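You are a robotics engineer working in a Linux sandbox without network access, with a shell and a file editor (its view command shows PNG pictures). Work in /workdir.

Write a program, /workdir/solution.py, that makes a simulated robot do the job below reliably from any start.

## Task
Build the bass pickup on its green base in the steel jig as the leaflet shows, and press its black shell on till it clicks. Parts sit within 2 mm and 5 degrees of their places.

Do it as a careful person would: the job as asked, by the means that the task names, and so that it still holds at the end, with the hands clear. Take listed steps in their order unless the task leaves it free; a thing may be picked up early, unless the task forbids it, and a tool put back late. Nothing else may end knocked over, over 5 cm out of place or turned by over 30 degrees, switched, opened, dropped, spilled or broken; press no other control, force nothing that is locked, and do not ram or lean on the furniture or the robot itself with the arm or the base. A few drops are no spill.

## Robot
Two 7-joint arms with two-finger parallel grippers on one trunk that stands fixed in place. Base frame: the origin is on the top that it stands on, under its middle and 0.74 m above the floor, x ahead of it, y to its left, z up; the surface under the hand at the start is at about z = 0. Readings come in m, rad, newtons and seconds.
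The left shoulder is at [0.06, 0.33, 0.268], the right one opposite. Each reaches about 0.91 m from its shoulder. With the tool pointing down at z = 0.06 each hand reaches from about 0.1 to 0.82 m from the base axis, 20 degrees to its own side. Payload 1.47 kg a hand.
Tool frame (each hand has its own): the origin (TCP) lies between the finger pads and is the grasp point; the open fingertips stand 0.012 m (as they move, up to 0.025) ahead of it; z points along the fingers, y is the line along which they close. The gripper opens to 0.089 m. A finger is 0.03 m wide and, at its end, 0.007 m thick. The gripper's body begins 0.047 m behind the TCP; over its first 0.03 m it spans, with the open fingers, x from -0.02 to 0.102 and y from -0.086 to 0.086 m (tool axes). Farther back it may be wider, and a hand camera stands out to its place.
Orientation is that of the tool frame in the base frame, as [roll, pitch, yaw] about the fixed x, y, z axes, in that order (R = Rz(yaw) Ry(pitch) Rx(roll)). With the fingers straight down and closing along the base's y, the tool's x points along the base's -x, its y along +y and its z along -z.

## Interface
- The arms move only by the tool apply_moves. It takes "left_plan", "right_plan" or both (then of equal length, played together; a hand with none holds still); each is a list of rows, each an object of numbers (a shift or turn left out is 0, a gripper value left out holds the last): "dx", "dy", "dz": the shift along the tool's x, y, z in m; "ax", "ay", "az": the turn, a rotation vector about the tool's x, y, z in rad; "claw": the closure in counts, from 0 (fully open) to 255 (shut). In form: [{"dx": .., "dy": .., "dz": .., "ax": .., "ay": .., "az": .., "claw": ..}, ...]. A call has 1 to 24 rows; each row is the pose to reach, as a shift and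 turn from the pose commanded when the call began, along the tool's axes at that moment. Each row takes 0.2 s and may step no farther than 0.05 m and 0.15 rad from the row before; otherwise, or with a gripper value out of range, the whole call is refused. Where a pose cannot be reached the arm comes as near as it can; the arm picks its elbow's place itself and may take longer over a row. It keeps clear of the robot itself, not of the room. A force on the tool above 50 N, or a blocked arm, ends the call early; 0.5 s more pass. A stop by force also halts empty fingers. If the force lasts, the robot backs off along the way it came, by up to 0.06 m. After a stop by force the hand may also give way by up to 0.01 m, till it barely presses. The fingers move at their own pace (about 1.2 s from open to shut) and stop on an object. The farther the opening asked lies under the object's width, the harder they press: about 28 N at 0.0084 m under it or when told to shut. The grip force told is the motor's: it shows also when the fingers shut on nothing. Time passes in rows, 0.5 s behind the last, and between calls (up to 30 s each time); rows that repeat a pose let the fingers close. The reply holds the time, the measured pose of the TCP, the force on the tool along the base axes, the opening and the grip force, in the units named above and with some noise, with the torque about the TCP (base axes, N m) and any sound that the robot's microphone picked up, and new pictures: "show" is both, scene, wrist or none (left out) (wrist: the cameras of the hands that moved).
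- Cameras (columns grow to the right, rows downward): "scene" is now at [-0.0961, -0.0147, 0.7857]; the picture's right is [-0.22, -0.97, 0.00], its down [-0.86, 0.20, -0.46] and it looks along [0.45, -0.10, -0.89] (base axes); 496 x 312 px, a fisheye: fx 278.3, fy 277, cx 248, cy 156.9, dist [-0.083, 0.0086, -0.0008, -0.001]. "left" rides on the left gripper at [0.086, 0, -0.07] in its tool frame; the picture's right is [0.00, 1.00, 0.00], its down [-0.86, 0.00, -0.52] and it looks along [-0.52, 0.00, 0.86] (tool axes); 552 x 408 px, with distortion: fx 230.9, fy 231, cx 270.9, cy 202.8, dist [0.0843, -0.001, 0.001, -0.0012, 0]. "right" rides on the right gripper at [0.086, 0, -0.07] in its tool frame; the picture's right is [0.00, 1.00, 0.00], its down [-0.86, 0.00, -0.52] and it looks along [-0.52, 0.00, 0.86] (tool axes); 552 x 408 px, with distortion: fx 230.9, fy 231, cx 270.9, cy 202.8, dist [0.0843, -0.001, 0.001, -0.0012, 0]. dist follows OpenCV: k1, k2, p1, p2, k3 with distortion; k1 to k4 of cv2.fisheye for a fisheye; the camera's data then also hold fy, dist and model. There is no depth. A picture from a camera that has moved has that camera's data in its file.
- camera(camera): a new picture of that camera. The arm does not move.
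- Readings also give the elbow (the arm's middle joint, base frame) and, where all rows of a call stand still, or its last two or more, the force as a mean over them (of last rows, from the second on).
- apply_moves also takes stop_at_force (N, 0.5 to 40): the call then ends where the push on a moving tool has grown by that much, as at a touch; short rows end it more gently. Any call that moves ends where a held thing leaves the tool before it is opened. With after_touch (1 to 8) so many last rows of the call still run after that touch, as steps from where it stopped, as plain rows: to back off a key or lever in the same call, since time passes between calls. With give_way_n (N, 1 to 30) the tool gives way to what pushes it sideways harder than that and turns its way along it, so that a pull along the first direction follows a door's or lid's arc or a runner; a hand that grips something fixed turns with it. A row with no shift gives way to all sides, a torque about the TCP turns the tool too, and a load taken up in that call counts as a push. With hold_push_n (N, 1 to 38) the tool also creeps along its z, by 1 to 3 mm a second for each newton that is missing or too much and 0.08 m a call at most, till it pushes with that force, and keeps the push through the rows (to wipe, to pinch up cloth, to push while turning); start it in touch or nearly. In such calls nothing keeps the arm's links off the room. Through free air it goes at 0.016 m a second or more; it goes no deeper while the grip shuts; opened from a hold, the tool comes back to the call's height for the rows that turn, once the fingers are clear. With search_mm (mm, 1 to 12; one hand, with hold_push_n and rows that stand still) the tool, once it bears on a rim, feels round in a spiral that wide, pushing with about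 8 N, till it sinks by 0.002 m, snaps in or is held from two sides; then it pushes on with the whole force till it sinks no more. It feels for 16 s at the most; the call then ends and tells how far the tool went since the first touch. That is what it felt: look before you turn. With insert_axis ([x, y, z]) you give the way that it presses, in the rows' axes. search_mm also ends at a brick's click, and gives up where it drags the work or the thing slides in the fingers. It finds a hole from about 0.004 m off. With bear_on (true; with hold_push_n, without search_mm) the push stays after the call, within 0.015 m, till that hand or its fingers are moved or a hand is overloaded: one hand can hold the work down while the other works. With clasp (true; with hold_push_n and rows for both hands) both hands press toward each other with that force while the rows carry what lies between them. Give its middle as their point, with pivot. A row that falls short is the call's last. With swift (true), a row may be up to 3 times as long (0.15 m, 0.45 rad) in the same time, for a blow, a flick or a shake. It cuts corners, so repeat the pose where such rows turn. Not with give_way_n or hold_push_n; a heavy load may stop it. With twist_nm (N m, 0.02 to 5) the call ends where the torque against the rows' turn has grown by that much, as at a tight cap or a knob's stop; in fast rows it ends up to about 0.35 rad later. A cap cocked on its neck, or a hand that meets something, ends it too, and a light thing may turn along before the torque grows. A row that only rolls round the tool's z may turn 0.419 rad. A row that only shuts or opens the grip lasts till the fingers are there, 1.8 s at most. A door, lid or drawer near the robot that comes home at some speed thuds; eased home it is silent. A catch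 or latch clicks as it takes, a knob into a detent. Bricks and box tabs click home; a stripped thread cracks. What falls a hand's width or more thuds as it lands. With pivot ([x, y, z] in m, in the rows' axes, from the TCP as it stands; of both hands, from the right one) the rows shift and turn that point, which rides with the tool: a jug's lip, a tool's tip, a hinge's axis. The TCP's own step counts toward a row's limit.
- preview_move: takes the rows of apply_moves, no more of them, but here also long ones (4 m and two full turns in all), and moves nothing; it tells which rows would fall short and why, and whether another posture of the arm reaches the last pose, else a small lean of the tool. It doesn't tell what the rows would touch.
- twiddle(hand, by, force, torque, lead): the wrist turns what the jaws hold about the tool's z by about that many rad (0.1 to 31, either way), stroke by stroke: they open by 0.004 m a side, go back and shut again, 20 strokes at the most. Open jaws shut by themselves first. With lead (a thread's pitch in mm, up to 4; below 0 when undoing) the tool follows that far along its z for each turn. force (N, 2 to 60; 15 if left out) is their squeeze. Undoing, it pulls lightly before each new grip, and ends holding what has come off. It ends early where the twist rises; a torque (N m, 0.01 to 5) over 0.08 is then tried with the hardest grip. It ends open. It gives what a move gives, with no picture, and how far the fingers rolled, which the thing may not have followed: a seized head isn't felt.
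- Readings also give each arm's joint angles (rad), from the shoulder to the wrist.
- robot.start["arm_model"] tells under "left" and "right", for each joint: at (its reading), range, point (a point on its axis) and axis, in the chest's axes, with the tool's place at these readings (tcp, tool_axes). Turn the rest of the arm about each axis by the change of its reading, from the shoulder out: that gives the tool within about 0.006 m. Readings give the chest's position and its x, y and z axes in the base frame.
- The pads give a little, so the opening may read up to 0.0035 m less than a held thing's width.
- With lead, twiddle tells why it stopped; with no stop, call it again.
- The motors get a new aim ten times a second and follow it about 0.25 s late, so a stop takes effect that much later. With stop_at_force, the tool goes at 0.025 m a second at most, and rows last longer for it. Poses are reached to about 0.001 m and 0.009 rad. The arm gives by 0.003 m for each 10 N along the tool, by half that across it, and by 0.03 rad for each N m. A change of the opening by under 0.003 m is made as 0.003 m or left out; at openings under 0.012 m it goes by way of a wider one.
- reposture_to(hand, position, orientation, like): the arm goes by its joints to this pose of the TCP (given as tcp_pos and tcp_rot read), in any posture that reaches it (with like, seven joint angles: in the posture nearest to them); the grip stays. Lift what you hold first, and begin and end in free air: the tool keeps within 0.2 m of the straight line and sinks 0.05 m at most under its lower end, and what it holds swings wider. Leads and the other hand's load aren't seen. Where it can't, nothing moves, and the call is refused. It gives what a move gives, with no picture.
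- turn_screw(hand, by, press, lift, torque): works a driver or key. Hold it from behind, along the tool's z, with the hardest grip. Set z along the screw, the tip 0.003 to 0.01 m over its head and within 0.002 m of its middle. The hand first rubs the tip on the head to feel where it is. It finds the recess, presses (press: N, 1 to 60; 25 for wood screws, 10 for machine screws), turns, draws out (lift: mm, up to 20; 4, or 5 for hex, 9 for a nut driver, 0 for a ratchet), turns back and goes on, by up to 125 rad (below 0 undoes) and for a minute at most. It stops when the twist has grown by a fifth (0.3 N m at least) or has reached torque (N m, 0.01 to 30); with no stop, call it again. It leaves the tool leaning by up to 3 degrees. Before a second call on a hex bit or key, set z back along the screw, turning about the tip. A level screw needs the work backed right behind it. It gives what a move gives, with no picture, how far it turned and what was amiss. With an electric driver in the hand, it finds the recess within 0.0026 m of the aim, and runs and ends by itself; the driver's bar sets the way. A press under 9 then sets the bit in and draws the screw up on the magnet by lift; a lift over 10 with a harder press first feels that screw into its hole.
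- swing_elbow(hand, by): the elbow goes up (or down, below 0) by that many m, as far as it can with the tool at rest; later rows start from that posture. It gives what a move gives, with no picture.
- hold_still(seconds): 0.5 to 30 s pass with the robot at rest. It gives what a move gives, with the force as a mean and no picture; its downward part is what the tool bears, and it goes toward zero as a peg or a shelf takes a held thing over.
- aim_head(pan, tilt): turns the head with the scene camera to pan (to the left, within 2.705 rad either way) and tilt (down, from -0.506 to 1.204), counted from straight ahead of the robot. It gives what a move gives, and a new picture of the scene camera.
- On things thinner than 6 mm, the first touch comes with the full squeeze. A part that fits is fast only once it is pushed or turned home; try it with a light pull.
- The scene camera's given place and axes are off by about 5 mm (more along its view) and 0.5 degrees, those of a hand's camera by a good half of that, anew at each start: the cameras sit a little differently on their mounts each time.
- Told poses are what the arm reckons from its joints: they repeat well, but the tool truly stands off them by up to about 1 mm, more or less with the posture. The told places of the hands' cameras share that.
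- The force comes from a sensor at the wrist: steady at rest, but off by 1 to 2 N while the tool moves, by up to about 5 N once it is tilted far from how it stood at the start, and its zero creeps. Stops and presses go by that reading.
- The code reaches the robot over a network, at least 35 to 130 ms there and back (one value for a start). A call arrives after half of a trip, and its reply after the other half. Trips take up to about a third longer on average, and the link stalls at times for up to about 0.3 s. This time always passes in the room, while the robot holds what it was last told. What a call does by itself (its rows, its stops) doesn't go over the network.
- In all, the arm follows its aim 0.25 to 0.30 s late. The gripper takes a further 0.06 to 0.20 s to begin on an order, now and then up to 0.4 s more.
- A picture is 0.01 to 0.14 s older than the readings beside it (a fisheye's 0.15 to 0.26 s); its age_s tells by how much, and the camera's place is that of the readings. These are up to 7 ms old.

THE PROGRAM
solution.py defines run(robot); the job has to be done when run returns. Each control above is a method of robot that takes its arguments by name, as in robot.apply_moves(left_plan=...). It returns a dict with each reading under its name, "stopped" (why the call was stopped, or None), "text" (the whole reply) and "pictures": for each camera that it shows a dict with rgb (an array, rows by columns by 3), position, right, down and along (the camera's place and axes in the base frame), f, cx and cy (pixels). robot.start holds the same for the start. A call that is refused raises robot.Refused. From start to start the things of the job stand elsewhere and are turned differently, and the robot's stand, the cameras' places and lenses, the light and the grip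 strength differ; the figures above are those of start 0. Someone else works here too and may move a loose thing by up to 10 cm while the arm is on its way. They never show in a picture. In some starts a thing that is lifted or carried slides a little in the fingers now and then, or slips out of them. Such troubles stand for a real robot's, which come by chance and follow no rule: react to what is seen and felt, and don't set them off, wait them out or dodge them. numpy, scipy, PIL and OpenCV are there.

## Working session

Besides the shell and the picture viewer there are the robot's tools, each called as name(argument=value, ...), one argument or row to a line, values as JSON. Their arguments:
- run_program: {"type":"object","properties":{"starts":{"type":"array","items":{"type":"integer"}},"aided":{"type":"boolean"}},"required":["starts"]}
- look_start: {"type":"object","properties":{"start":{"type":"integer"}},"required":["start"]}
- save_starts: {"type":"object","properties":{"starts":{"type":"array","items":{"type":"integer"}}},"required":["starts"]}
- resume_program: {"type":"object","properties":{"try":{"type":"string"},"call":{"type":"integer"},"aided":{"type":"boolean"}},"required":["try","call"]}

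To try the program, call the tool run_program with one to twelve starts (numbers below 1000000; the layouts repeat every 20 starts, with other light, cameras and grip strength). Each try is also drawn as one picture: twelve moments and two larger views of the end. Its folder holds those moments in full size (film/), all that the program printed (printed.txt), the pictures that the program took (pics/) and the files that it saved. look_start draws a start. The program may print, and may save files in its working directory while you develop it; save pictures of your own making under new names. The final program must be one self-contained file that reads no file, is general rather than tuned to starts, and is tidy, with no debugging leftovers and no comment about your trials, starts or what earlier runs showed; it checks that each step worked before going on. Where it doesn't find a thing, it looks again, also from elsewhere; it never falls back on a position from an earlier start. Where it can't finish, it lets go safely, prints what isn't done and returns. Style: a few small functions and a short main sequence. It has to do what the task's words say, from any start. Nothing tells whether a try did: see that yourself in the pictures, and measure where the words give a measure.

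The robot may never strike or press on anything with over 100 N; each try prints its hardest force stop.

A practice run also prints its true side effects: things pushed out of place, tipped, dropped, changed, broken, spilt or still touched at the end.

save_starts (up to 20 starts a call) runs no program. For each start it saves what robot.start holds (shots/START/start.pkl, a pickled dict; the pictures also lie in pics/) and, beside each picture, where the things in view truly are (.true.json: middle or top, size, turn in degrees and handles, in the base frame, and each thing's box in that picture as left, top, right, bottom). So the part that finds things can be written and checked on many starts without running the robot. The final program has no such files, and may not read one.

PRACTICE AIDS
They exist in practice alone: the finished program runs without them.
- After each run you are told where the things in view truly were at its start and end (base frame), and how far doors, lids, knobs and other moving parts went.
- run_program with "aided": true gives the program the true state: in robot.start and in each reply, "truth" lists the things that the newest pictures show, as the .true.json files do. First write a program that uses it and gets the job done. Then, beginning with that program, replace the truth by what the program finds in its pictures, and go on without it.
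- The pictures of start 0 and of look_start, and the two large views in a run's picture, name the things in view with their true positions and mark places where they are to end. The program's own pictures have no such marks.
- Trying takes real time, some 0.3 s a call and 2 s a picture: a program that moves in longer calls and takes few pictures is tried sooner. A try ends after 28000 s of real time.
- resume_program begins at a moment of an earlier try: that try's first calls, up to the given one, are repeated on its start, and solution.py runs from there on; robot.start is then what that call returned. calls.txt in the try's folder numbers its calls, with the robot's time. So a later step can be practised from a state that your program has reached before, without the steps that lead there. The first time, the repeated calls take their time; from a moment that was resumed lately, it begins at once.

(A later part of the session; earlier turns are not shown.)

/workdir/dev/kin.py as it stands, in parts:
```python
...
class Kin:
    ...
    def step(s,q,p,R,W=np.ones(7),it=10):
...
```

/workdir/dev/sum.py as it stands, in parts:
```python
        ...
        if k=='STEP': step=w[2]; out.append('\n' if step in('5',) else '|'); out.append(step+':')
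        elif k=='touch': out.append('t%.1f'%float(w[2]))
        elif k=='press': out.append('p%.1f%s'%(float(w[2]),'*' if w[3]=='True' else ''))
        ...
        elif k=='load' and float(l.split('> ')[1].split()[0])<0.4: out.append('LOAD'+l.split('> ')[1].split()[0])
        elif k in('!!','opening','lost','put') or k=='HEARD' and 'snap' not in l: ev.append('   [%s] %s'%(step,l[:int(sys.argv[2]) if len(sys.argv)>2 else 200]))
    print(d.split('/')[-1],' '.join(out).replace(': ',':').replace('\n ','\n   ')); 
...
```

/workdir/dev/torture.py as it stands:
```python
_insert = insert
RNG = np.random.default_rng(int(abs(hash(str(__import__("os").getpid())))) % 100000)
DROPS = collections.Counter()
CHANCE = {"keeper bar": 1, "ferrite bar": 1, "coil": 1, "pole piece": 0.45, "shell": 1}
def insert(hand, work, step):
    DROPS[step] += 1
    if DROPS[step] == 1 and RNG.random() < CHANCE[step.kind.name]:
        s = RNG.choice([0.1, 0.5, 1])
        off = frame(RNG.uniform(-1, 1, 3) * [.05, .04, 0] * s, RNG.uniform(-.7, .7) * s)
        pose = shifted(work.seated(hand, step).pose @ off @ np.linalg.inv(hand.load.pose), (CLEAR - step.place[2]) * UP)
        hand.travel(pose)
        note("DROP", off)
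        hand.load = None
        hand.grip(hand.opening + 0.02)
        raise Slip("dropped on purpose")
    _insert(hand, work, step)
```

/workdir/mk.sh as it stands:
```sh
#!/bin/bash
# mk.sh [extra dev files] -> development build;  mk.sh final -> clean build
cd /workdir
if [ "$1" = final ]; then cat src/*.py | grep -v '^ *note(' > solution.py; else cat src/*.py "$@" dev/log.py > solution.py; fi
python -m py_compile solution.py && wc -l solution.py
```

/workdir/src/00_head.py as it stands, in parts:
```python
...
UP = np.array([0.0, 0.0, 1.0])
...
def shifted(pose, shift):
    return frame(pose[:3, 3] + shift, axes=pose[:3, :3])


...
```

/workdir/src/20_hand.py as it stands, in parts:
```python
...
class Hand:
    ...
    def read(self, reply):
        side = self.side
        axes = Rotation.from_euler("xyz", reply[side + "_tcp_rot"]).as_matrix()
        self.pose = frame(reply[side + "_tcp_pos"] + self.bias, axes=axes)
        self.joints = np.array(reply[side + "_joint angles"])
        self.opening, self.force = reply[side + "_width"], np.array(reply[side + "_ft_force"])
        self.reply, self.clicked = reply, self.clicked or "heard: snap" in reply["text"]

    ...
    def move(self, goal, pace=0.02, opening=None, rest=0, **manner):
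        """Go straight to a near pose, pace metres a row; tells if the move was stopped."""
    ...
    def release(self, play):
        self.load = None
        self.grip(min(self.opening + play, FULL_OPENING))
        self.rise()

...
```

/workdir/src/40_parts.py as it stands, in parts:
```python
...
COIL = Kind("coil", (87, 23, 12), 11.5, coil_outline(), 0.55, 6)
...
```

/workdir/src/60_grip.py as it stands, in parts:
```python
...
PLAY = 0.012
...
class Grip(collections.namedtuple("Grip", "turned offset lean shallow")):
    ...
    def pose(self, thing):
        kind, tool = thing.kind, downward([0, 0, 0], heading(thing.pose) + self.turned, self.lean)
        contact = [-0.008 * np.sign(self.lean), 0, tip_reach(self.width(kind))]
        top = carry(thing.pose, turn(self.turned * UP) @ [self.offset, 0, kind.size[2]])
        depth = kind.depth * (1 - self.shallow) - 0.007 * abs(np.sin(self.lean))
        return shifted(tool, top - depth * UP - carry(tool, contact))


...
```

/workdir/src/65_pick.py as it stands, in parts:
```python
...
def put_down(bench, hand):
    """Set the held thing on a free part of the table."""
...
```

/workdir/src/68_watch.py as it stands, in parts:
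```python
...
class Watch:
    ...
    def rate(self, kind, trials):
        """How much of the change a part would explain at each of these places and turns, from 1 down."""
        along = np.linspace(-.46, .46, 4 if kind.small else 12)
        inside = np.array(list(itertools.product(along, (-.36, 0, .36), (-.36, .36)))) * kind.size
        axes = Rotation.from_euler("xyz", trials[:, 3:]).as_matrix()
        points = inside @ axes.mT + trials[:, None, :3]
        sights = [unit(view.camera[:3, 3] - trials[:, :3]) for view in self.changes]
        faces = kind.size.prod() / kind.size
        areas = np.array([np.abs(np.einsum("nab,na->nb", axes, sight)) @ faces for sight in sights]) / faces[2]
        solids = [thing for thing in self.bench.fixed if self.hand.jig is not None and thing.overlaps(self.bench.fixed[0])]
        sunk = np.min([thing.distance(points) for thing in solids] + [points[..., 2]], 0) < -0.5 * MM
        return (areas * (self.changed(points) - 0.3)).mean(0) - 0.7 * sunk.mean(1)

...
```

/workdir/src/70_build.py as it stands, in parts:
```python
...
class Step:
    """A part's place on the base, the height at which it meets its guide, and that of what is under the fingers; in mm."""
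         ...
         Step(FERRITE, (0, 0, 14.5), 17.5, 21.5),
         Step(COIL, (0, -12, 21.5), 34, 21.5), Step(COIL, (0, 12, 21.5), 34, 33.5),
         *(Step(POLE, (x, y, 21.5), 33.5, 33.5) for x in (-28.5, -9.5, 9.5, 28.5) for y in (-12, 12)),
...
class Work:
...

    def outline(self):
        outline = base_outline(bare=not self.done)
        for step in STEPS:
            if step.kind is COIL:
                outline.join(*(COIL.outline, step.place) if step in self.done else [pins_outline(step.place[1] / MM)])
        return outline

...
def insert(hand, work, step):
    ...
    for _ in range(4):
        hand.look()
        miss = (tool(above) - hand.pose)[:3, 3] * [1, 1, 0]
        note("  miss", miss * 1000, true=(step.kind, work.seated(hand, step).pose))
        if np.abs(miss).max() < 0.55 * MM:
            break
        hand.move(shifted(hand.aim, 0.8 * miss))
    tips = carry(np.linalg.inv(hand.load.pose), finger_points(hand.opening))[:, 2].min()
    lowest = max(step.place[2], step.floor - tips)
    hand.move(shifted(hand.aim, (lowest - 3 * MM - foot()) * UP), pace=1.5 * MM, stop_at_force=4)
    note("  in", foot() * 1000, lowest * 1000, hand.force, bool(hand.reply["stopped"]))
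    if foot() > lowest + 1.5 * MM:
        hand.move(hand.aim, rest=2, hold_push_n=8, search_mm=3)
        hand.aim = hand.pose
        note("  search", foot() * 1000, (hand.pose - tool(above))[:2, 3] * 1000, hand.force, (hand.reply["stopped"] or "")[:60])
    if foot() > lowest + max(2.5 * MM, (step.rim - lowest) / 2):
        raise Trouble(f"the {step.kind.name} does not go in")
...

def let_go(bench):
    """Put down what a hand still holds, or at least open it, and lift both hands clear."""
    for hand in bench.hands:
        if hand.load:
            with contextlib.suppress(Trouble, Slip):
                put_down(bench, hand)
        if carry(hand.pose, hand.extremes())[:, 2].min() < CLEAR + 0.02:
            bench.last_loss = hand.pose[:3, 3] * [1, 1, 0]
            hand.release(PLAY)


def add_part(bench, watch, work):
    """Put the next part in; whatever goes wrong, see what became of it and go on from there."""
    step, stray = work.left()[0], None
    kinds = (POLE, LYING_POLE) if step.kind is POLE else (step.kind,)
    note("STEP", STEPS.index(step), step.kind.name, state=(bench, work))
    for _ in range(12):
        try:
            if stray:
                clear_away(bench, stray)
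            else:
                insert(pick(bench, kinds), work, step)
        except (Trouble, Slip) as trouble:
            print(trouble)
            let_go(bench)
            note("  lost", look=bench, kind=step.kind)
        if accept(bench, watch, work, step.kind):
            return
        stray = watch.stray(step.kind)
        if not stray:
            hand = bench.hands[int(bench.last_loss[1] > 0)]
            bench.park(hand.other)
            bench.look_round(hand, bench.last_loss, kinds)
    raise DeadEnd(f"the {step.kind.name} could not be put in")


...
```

```bash
cd /workdir && python - <<'E'
def sub(path, old, new):
    s=open(path).read(); assert old in s, (path, old); open(path,'w').write(s.replace(old,new,1))
def between(path, a, b, new):
    s=open(path).read(); i=s.index(a); j=s.index(b,i) if b else len(s); open(path,'w').write(s[:i]+new+s[j:])
F='src/70_build.py'
between(F,'def let_go(','def add_part(','''def let_go(bench):
    """Set down what the working hand still holds, on a free spot or else where it is, and lift the hand clear."""
    hand = min(bench.hands, key=lambda hand: hand.pose[2, 3])
    with contextlib.suppress(Trouble, Slip):
        if hand.load:
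            put_down(bench, hand)
    with contextlib.suppress(Slip):
        if hand.load:
            hand.move(shifted(hand.aim, -hand.pose[2, 3] * UP), pace=0.005, stop_at_force=3)
    bench.last_loss = hand.pose[:3, 3] * [1, 1, 0]
    hand.release(PLAY)


''')
sub(F,"Step(COIL, (0, 12, 21.5), 34, 33.5)","Step(COIL, (0, 12, 21.5), 34, 21.5)")
sub(F,"    def outline(self):",'''    def floor(self, step):
        """The height of what is under the fingers as they put a part in."""
        return step.floor + COIL.size[2] * (step.kind is COIL and self.done[-1].kind is COIL)

    def outline(self):''')
sub(F,"step.floor - tips","work.floor(step) - tips")
sub('src/68_watch.py',"if self.hand.jig is not None and thing.overlaps","if thing.overlaps")
s=open('dev/sum.py').read()
s=s.replace("""elif k=='touch': out.append('t%.1f'%float(w[2]))""","""elif k=='touch': out.append('t%.1f%s'%(float(w[2]),'*' if w[-1]=='True' else ''))
        elif k=='shows': out.append('v%.1f'%float(w[3]))""")
s=s.replace("elif k in('!!','opening','lost','put')","elif k=='stray' and float(l.split('> ')[1].split()[0])>0.1 or k in('!!','opening','put','DROP') and 'on purpose' not in l")
s=s.replace("ev[:14]","ev[:int(sys.argv[3]) if len(sys.argv)>3 else 14]")
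open('dev/sum.py','w').write(s)
E
./mk.sh dev/torture.py
```

```text
1438 solution.py
```

run_program(
  starts=[4,5,6],
  aided=true,
)

```text
start 4: the program ran to its end; ended at 645 s after 438 calls; force stops 0; side effects: none; picture: runs/024_start4/film.png
truly, at the start (base frame, m): ferrite bar middle [0.274, 0.149, 0.018], turned -108.0 degrees; keeper bar middle [0.327, 0.132, 0.018], turned -108.0 degrees; keeper bar middle [0.379, 0.115, 0.018], turned -108.0 degrees; pickup coil middle [0.234, -0.168, 0.006], turned -4.0 degrees; pickup coil middle [0.132, 0.004, 0.006], turned -76.0 degrees; pole piece middle [0.466, -0.355, 0.008], turned 15.0 degrees; pole piece middle [0.459, -0.452, 0.008], turned -163.0 degrees; pole piece middle [0.336, -0.159, 0.008], turned 41.0 degrees; pole piece middle [0.419, 0.027, 0.008], turned 178.0 degrees; pole piece middle [0.317, -0.214, 0.008], turned -159.0 degrees; pickup shell middle [0.385, -0.061, 0.011], turned -91.0 degrees; leaflet middle [0.623, -0.069, 0.133], turned -89.0 degrees; pole stand middle [0.416, -0.26, 0.006], turned -90.0 degrees; pickup base middle [0.291, -0.06, 0.023], turned -90.0 degrees; ribbed board middle [0.327, 0.132, 0.007], turned -108.0 degrees
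truly, at the end (base frame, m): ferrite bar middle [0.274, 0.149, 0.018], turned -108.0 degrees; keeper bar middle [0.351, -0.055, 0.005], turned -82.0 degrees; keeper bar middle [0.279, -0.06, 0.019], turned -89.0 degrees; pickup coil middle [0.234, -0.168, 0.006], turned -4.0 degrees; pickup coil middle [0.132, 0.004, 0.006], turned -76.0 degrees; pole piece middle [0.466, -0.355, 0.008], turned 15.0 degrees; pole piece middle [0.459, -0.452, 0.008], turned -163.0 degrees; pole piece middle [0.239, -0.236, 0.008], turned -118.0 degrees; pole piece middle [0.317, -0.214, 0.008], turned -159.0 degrees; pole piece middle [0.155, -0.255, 0.008], turned -156.0 degrees; pickup shell middle [0.389, -0.06, 0.011], turned -90.0 degrees; chrome plate middle [0.366, 0.56, 0.035], turned -90.0 degrees; rusty plate middle [0.366, 0.75, 0.019], turned 0.0 degrees; pole stand middle [0.416, -0.26, 0.006], turned -90.0 degrees; plate rest middle [0.366, 0.75, 0.009], turned -90.0 degrees; scrap tray middle [0.366, 0.36, 0.014], turned -90.0 degrees
dropped on purpose
solution.py:1094: RuntimeWarning: overflow encountered in divide
  excess = np.maximum(new - cv2.dilate(old, near), cv2.erode(old, near) - new) / CHANGED
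dropped on purpose
the fingers met something beside the keeper bar
the fingers met something beside the keeper bar
the fingers met something beside the keeper bar
the fingers met something beside the keeper bar
the fingers met something beside the keeper bar
the fingers met something beside the keeper bar
the fingers met something beside the keeper bar
the fingers met something beside the keeper bar
the fingers met something beside the keeper bar
the fingers met something beside the keeper bar
the fingers met something beside the keeper bar
the keeper bar could not be put in; not done: keeper bar, ferrite bar, coil, coil, pole piece, pole piece, pole piece, pole piece, pole piece, pole piece, pole piece, pole piece, shell, pressing the shell home
calls 438 pics 162 cpu 93

start 5: the program ran to its end; ended at 1228 s after 737 calls; force stops 0; side effects: none; picture: runs/024_start5/film.png
truly, at the start (base frame, m): ferrite bar middle [0.176, 0.283, 0.018], turned -119.0 degrees; keeper bar middle [0.224, 0.256, 0.018], turned -119.0 degrees; keeper bar middle [0.272, 0.229, 0.018], turned -119.0 degrees; pickup coil middle [0.102, -0.046, 0.006], turned 59.0 degrees; pickup coil middle [0.249, -0.177, 0.006], turned 15.0 degrees; pole piece middle [0.253, -0.1, 0.008], turned -173.0 degrees; pole piece middle [0.338, -0.019, 0.008], turned -127.0 degrees; pole piece middle [0.346, -0.266, 0.008], turned 49.0 degrees; pole piece middle [0.244, -0.067, 0.008], turned 84.0 degrees; pickup shell middle [0.385, 0.076, 0.011], turned 136.0 degrees; leaflet middle [0.567, 0.012, 0.133], turned -89.0 degrees; scrap tray middle [0.316, 0.46, 0.014], turned -90.0 degrees; pole stand middle [0.366, -0.16, 0.006], turned -90.0 degrees; dome knob middle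 [0.316, 0.608, 0.053], turned -90.0 degrees; knurled nut middle [0.316, 0.608, 0.039], turned -90.0 degrees; pickup base middle [0.241, 0.04, 0.023], turned -90.0 degrees
truly, at the end (base frame, m): ferrite bar middle [0.241, 0.053, 0.02], turned -90.0 degrees; keeper bar middle [0.229, 0.041, 0.019], turned -90.0 degrees; keeper bar middle [0.254, 0.04, 0.019], turned 90.0 degrees; pickup coil middle [0.102, -0.046, 0.006], turned 59.0 degrees; pickup coil middle [0.249, -0.177, 0.006], turned 15.0 degrees; pole piece middle [0.253, -0.1, 0.008], turned -173.0 degrees; pole piece middle [0.217, 0.141, 0.008], turned 23.0 degrees; pole piece middle [0.338, -0.019, 0.008], turned -127.0 degrees; pole piece middle [0.346, -0.266, 0.008], turned 49.0 degrees; pole piece middle [0.1, -0.193, 0.008], turned 99.0 degrees; pole piece middle [0.189, -0.053, 0.008], turned -130.0 degrees; pole piece middle [0.244, -0.067, 0.008], turned 84.0 degrees; pole piece middle [0.124, 0.07, 0.008], turned 29.0 degrees; pickup shell middle [0.385, 0.076, 0.011], turned 136.0 degrees; pickup base middle [0.241, 0.04, 0.023], turned -90.0 degrees; ribbed board middle [0.224, 0.256, 0.007], turned -119.0 degrees
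the keeper bar is not in the fingers
solution.py:1094: RuntimeWarning: overflow encountered in divide
  excess = np.maximum(new - cv2.dilate(old, near), cv2.erode(old, near) - new) / CHANGED
dropped on purpose
the fingers met something beside the keeper bar
the fingers met something beside the keeper bar
the fingers met something beside the keeper bar
the fingers met something beside the keeper bar
the fingers met something beside the keeper bar
the fingers met something beside the keeper bar
the keeper bar is not in the fingers
the keeper bar does not come to lie straight
the keeper bar is not in the fingers
the fingers met something beside the ferrite bar
the fingers met something beside the ferrite bar
the fingers met something beside the ferrite bar
the fingers met something beside the ferrite bar
the fingers met something beside the ferrite bar
dropped on purpose
the left hand has no free way to [0.2 0.6 0.3]; not done: ferrite bar, coil, coil, pole piece, pole piece, pole piece, pole piece, pole piece, pole piece, pole piece, pole piece, shell, pressing the shell home
calls 727 pics 225 cpu 180

start 6: the program ran to its end; ended at 465 s after 302 calls; force stops 0; side effects: none; picture: runs/024_start6/film.png
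truly, at the start (base frame, m): ferrite bar middle [0.309, 0.161, 0.018], turned -78.0 degrees; keeper bar middle [0.363, 0.173, 0.018], turned -78.0 degrees; keeper bar middle [0.417, 0.184, 0.018], turned -78.0 degrees; pickup coil middle [0.279, -0.215, 0.006], turned 77.0 degrees; pickup coil middle [0.189, -0.084, 0.006], turned -122.0 degrees; pole piece middle [0.357, -0.117, 0.008], turned -50.0 degrees; pole piece middle [0.364, -0.027, 0.008], turned 24.0 degrees; pole piece middle [0.467, -0.33, 0.008], turned -110.0 degrees; pickup shell middle [0.421, -0.006, 0.011], turned 103.0 degrees; leaflet middle [0.599, -0.053, 0.133], turned -96.0 degrees; ribbed board middle [0.363, 0.173, 0.007], turned -78.0 degrees; pickup base middle [0.291, -0.01, 0.023], turned -90.0 degrees; pole stand middle [0.416, -0.21, 0.006], turned -90.0 degrees; scrap tray middle [0.366, 0.41, 0.014], turned -90.0 degrees
truly, at the end (base frame, m): ferrite bar middle [0.309, 0.161, 0.018], turned -78.0 degrees; keeper bar middle [0.363, 0.173, 0.018], turned -78.0 degrees; keeper bar middle [0.379, -0.034, 0.004], turned 82.0 degrees; pickup coil middle [0.279, -0.215, 0.006], turned 77.0 degrees; pickup coil middle [0.189, -0.084, 0.006], turned -122.0 degrees; pole piece middle [0.214, -0.156, 0.008], turned 0.0 degrees; pole piece middle [0.305, -0.315, 0.008], turned -75.0 degrees; pole piece middle [0.165, -0.184, 0.008], turned 78.0 degrees; pole piece middle [0.467, -0.33, 0.008], turned -110.0 degrees; pickup shell middle [0.423, -0.006, 0.011], turned 104.0 degrees; chrome plate middle [0.366, 0.61, 0.035], turned -90.0 degrees; rusty plate middle [0.366, 0.8, 0.019], turned 0.0 degrees; pole stand middle [0.416, -0.21, 0.006], turned -90.0 degrees; scrap tray middle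 [0.366, 0.41, 0.014], turned -90.0 degrees; plate rest middle [0.366, 0.8, 0.009], turned -90.0 degrees; leaflet middle [0.599, -0.053, 0.133], turned -96.0 degrees
dropped on purpose
solution.py:1094: RuntimeWarning: overflow encountered in divide
  excess = np.maximum(new - cv2.dilate(old, near), cv2.erode(old, near) - new) / CHANGED
the keeper bar is not in the fingers
the keeper bar is not in the fingers
the keeper bar is not in the fingers
the keeper bar is not in the fingers
the keeper bar is not in the fingers
the keeper bar is not in the fingers
the keeper bar is not in the fingers
the keeper bar is not in the fingers
the keeper bar is not in the fingers
the keeper bar is not in the fingers
the keeper bar is not in the fingers
the keeper bar could not be put in; not done: keeper bar, keeper bar, ferrite bar, coil, coil, pole piece, pole piece, pole piece, pole piece, pole piece, pole piece, pole piece, pole piece, shell, pressing the shell home
calls 302 pics 106 cpu 55
```

```bash
cd /workdir && python dev/sum.py 024 130 30
```

```text
024_start4 | 0:v0.0 v0.0 in+3.0 S14.0 v1.0 t-0.5 | 1:v0.0 v0.0 v0.0 v0.0 v0.0 v0.0 v0.0 v0.0 v0.0 v0.0 v0.0 v0.0
   [0] 72 DROP <33.8 -18.5 -0.0|0.0 0.0 -18.0>
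   [0] 85   stray keeper bar <230.7 -97.2 12.0|0.0 0.2 -20.6> 0.65 TRUE [-11.9 -4.3 -12.1] yaw 6 tilt 169
   [0] 95   put <285.0 -310.3 0.0|0.0 0.0 -20.8> [0.1 -0.3 5.4] [0.0 -0.1 -0.2] 8.90
   [1] 153 DROP <4.2 -0.1 -0.0|0.0 0.0 -1.4>
   [1] 165   stray keeper bar <350.1 -54.0 8.5|0.0 -8.6 -79.8> 0.73 TRUE [-0.2 0.7 -8.6] yaw -2 tilt 90
   [1] 176 !! the fingers met something beside the keeper bar
   [1] 188   stray keeper bar <350.3 -53.7 8.6|0.0 10.3 99.8> 0.72 TRUE [0.2 -0.5 -8.7] yaw -2 tilt 90
   [1] 201 !! the fingers met something beside the keeper bar
   [1] 213   stray keeper bar <350.5 -54.5 8.5|0.0 -7.7 -79.3> 0.72 TRUE [-0.5 0.4 -8.5] yaw -3 tilt 90
   [1] 226 !! the fingers met something beside the keeper bar
   [1] 238   stray keeper bar <350.4 -53.7 8.6|-0.0 -9.9 -79.5> 0.72 TRUE [-0.1 0.3 -8.7] yaw -2 tilt 90
   [1] 251 !! the fingers met something beside the keeper bar
   [1] 263   stray keeper bar <350.6 -54.1 8.5|0.0 -8.2 -79.4> 0.71 TRUE [-0.3 0.3 -8.6] yaw -3 tilt 90
   [1] 276 !! the fingers met something beside the keeper bar
   [1] 288   stray keeper bar <349.9 -55.5 8.5|0.0 4.5 101.7> 0.71 TRUE [0.9 -1.1 -8.5] yaw -4 tilt 90
   [1] 301 !! the fingers met something beside the keeper bar
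   [1] 313   stray keeper bar <350.6 -55.3 8.5|0.0 -6.4 -79.4> 0.71 TRUE [-1.1 0.5 -8.4] yaw -3 tilt 90
   [1] 326 !! the fingers met something beside the keeper bar
   [1] 338   stray keeper bar <349.8 -55.4 8.5|0.0 -4.2 -78.4> 0.70 TRUE [-0.8 1.2 -8.5] yaw -4 tilt 90
   [1] 349 !! the fingers met something beside the keeper bar
   [1] 361   stray keeper bar <350.4 -55.5 8.5|0.0 -5.0 -79.4> 0.71 TRUE [-1.2 0.7 -8.4] yaw -3 tilt 90
   [1] 374 !! the fingers met something beside the keeper bar
   [1] 386   stray keeper bar <350.1 -55.0 8.5|0.0 -3.8 -78.4> 0.70 TRUE [-0.4 0.9 -8.5] yaw -4 tilt 90
   [1] 399 !! the fingers met something beside the keeper bar
   [1] 411   stray keeper bar <350.1 -56.3 8.5|-0.0 -3.6 -78.3> 0.70 TRUE [-1.6 1.1 -8.4] yaw -4 tilt 90
   [1] 422 !! the fingers met something beside the keeper bar
   [1] 434   stray keeper bar <349.9 -55.8 8.5|0.0 3.2 101.9> 0.71 TRUE [1.1 -1.2 -8.5] yaw -4 tilt 90
   [1] 436 !! the keeper bar could not be put in; not done: keeper bar, ferrite bar, coil, coil, pole piece, pole piece, pole piece, pole
024_start5 | 0:v0.0 v1.0 t1.6 v1.0 t1.6 v1.0 t-0.3 | 1:v0.4 v0.4 v0.4 v0.4 v0.4 v0.3 v0.4 v0.0 v0.0 v0.1 v0.0 in+2.1 S14.5 v1.0 t-0.1 | 2:v0.1 v0.0 v0.1 v0.0 v0.1
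   [0] 68   opening 0.00 <217.3 73.0 86.6|180.0 -0.4 66.1> stopped (right hand): the held thing lef
   [0] 68 !! the keeper bar is not in the fingers
   [0] 79   stray keeper bar <255.5 129.6 13.1|0.0 0.5 22.1> 0.52 TRUE [3.7 13.0 -13.1] yaw -0 tilt 180
   [1] 155 DROP <17.9 3.6 -0.0|0.0 0.0 2.7>
   [1] 167   stray keeper bar <250.5 67.7 11.0|0.0 -4.4 -57.7> 0.64 TRUE [-3.4 1.8 7.3] yaw -1 tilt 90
   [1] 173 !! the fingers met something beside the keeper bar
   [1] 185   stray keeper bar <251.0 66.9 11.1|0.0 2.2 122.4> 0.65 TRUE [4.5 -1.9 7.0] yaw -1 tilt 90
   [1] 191 !! the fingers met something beside the keeper bar
   [1] 203   stray keeper bar <250.8 67.2 10.7|0.0 -4.8 -57.8> 0.64 TRUE [-3.8 1.9 7.7] yaw -1 tilt 90
   [1] 209 !! the fingers met something beside the keeper bar
   [1] 221   stray keeper bar <250.4 68.3 12.6|-0.0 -3.7 -57.0> 0.63 TRUE [-3.0 1.7 5.6] yaw -2 tilt 90
   [1] 227 !! the fingers met something beside the keeper bar
   [1] 239   stray keeper bar <250.9 67.5 10.0|0.0 2.0 -57.2> 0.62 TRUE [-4.6 1.7 7.9] yaw -2 tilt 90
   [1] 245 !! the fingers met something beside the keeper bar
   [1] 257   stray keeper bar <250.5 68.3 12.6|0.0 -0.7 -57.3> 0.62 TRUE [-2.8 2.5 5.5] yaw -2 tilt 90
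   [1] 263 !! the fingers met something beside the keeper bar
   [1] 275   stray keeper bar <250.5 68.4 11.8|0.0 -0.2 -57.4> 0.62 TRUE [-2.8 2.3 6.2] yaw -2 tilt 90
   [1] 285   put <160.0 -135.4 0.0|0.0 0.0 -12.4> [0.2 -0.1 -5.8] [0.0 0.2 0.2] 6.70
   [1] 294   stray keeper bar <253.0 129.7 9.6|0.0 -5.8 18.8> 0.49 TRUE [-51.7 -76.9 10.7] yaw 71 tilt 0
   [1] 309   put <160.0 -135.4 0.0|0.0 0.0 170.2> [0.8 0.7 1.0] [0.5 0.0 -0.2] 6.70
   [1] 325   put <160.0 -135.4 0.0|0.0 0.0 -9.5> [0.4 0.4 1.1] [-0.2 0.2 -0.5] 6.70
   [1] 340   opening 0.00 <168.7 -137.0 87.9|-180.0 -0.2 170.3> stopped (right hand): the held thing lef
   [1] 340 !! the keeper bar is not in the fingers
   [1] 351   stray keeper bar <253.1 129.7 10.0|0.0 -7.8 17.1> 0.49 TRUE [-49.2 -78.4 11.8] yaw 73 tilt 0
   [1] 366   put <160.0 -135.4 0.0|0.0 0.0 -174.0> [-0.2 -0.5 1.7] [0.3 0.0 0.4] 6.70
   [1] 382   put <160.0 -135.4 0.0|0.0 0.0 -173.2> [-0.2 0.1 1.5] [0.4 -0.1 0.7] 6.70
   [1] 398   put <160.0 -135.4 0.0|0.0 0.0 7.5> [0.4 -0.4 2.0] [0.3 0.2 0.0] 6.70
   [1] 414   put <160.0 -135.4 0.0|0.0 0.0 9.7> [0.1 0.0 1.0] [0.2 0.0 0.5] 6.70
   [1] 430   put <160.0 -135.4 0.0|0.0 0.0 -170.8> [0.3 -0.4 1.0] [0.2 0.3 -0.4] 6.70
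   [1] 432 !! the keeper bar does not come to lie straight
024_start6 | 0:v0.0 v0.0 v0.1 v0.0 v0.0 v0.0 v0.1 v0.1 v0.0 v0.0 v0.0 v0.0
   [0] 76 DROP <-2.0 38.7 0.0|0.0 0.0 -39.7>
   [0] 89   stray keeper bar <351.3 -40.0 46.8|0.0 30.0 60.3> 0.22 TRUE [39.8 -21.1 -31.1] yaw 22 tilt 0
   [0] 97   opening 0.00 <352.4 -37.3 91.4|-180.0 -0.1 60.4> 
   [0] 97 !! the keeper bar is not in the fingers
   [0] 108   stray keeper bar <351.4 -39.7 46.7|0.0 -28.9 -119.2> 0.22 TRUE [-38.8 21.3 -31.9] yaw 21 tilt 0
   [0] 116   opening 0.00 <352.8 -36.9 91.6|180.0 -0.1 60.8> 
   [0] 116 !! the keeper bar is not in the fingers
   [0] 127   stray keeper bar <351.4 -39.6 47.0|-0.0 29.3 61.8> 0.22 TRUE [38.7 -21.7 -32.2] yaw 20 tilt 0
   [0] 135   opening 0.00 <356.5 -30.1 87.7|-179.9 0.0 61.6> 
   [0] 135 !! the keeper bar is not in the fingers
   [0] 146   stray keeper bar <351.4 -40.3 47.0|0.0 29.0 60.3> 0.22 TRUE [39.5 -20.9 -31.8] yaw 22 tilt 0
   [0] 154   opening 0.00 <349.3 -43.3 94.9|-179.8 0.0 -119.7> 
   [0] 154 !! the keeper bar is not in the fingers
   [0] 165   stray keeper bar <351.4 -39.9 47.1|0.0 29.4 60.5> 0.22 TRUE [39.4 -21.2 -31.9] yaw 21 tilt 0
   [0] 173   opening 0.00 <349.5 -42.9 95.2|179.8 -0.1 60.5> 
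   [0] 173 !! the keeper bar is not in the fingers
   [0] 184   stray keeper bar <351.4 -40.1 46.8|0.0 28.8 61.4> 0.22 TRUE [38.8 -21.3 -32.1] yaw 21 tilt 0
   [0] 192   opening 0.00 <356.0 -30.9 87.2|179.7 0.0 -118.9> 
   [0] 192 !! the keeper bar is not in the fingers
   [0] 203   stray keeper bar <351.4 -39.8 47.3|0.0 29.0 60.8> 0.21 TRUE [39.2 -21.3 -32.4] yaw 21 tilt 0
   [0] 211   opening 0.00 <359.4 -24.7 83.4|179.9 -0.2 60.7> 
   [0] 211 !! the keeper bar is not in the fingers
   [0] 222   stray keeper bar <351.4 -39.6 46.8|0.0 28.5 61.9> 0.21 TRUE [38.0 -21.7 -32.6] yaw 20 tilt 0
   [0] 230   opening 0.00 <346.1 -49.0 98.7|-179.8 0.1 -118.2> 
   [0] 230 !! the keeper bar is not in the fingers
   [0] 241   stray keeper bar <351.4 -40.1 47.3|0.0 29.9 60.6> 0.22 TRUE [40.0 -21.1 -31.6] yaw 21 tilt 0
   [0] 249   opening 0.00 <346.3 -49.1 99.8|179.8 -0.1 60.5> 
   [0] 249 !! the keeper bar is not in the fingers
   [0] 260   stray keeper bar <351.4 -40.1 47.0|0.0 28.2 61.4> 0.22 TRUE [38.6 -21.3 -32.7] yaw 21 tilt 0
   [0] 268   opening 0.00 <359.5 -24.8 83.5|179.8 0.1 -118.4> 
```

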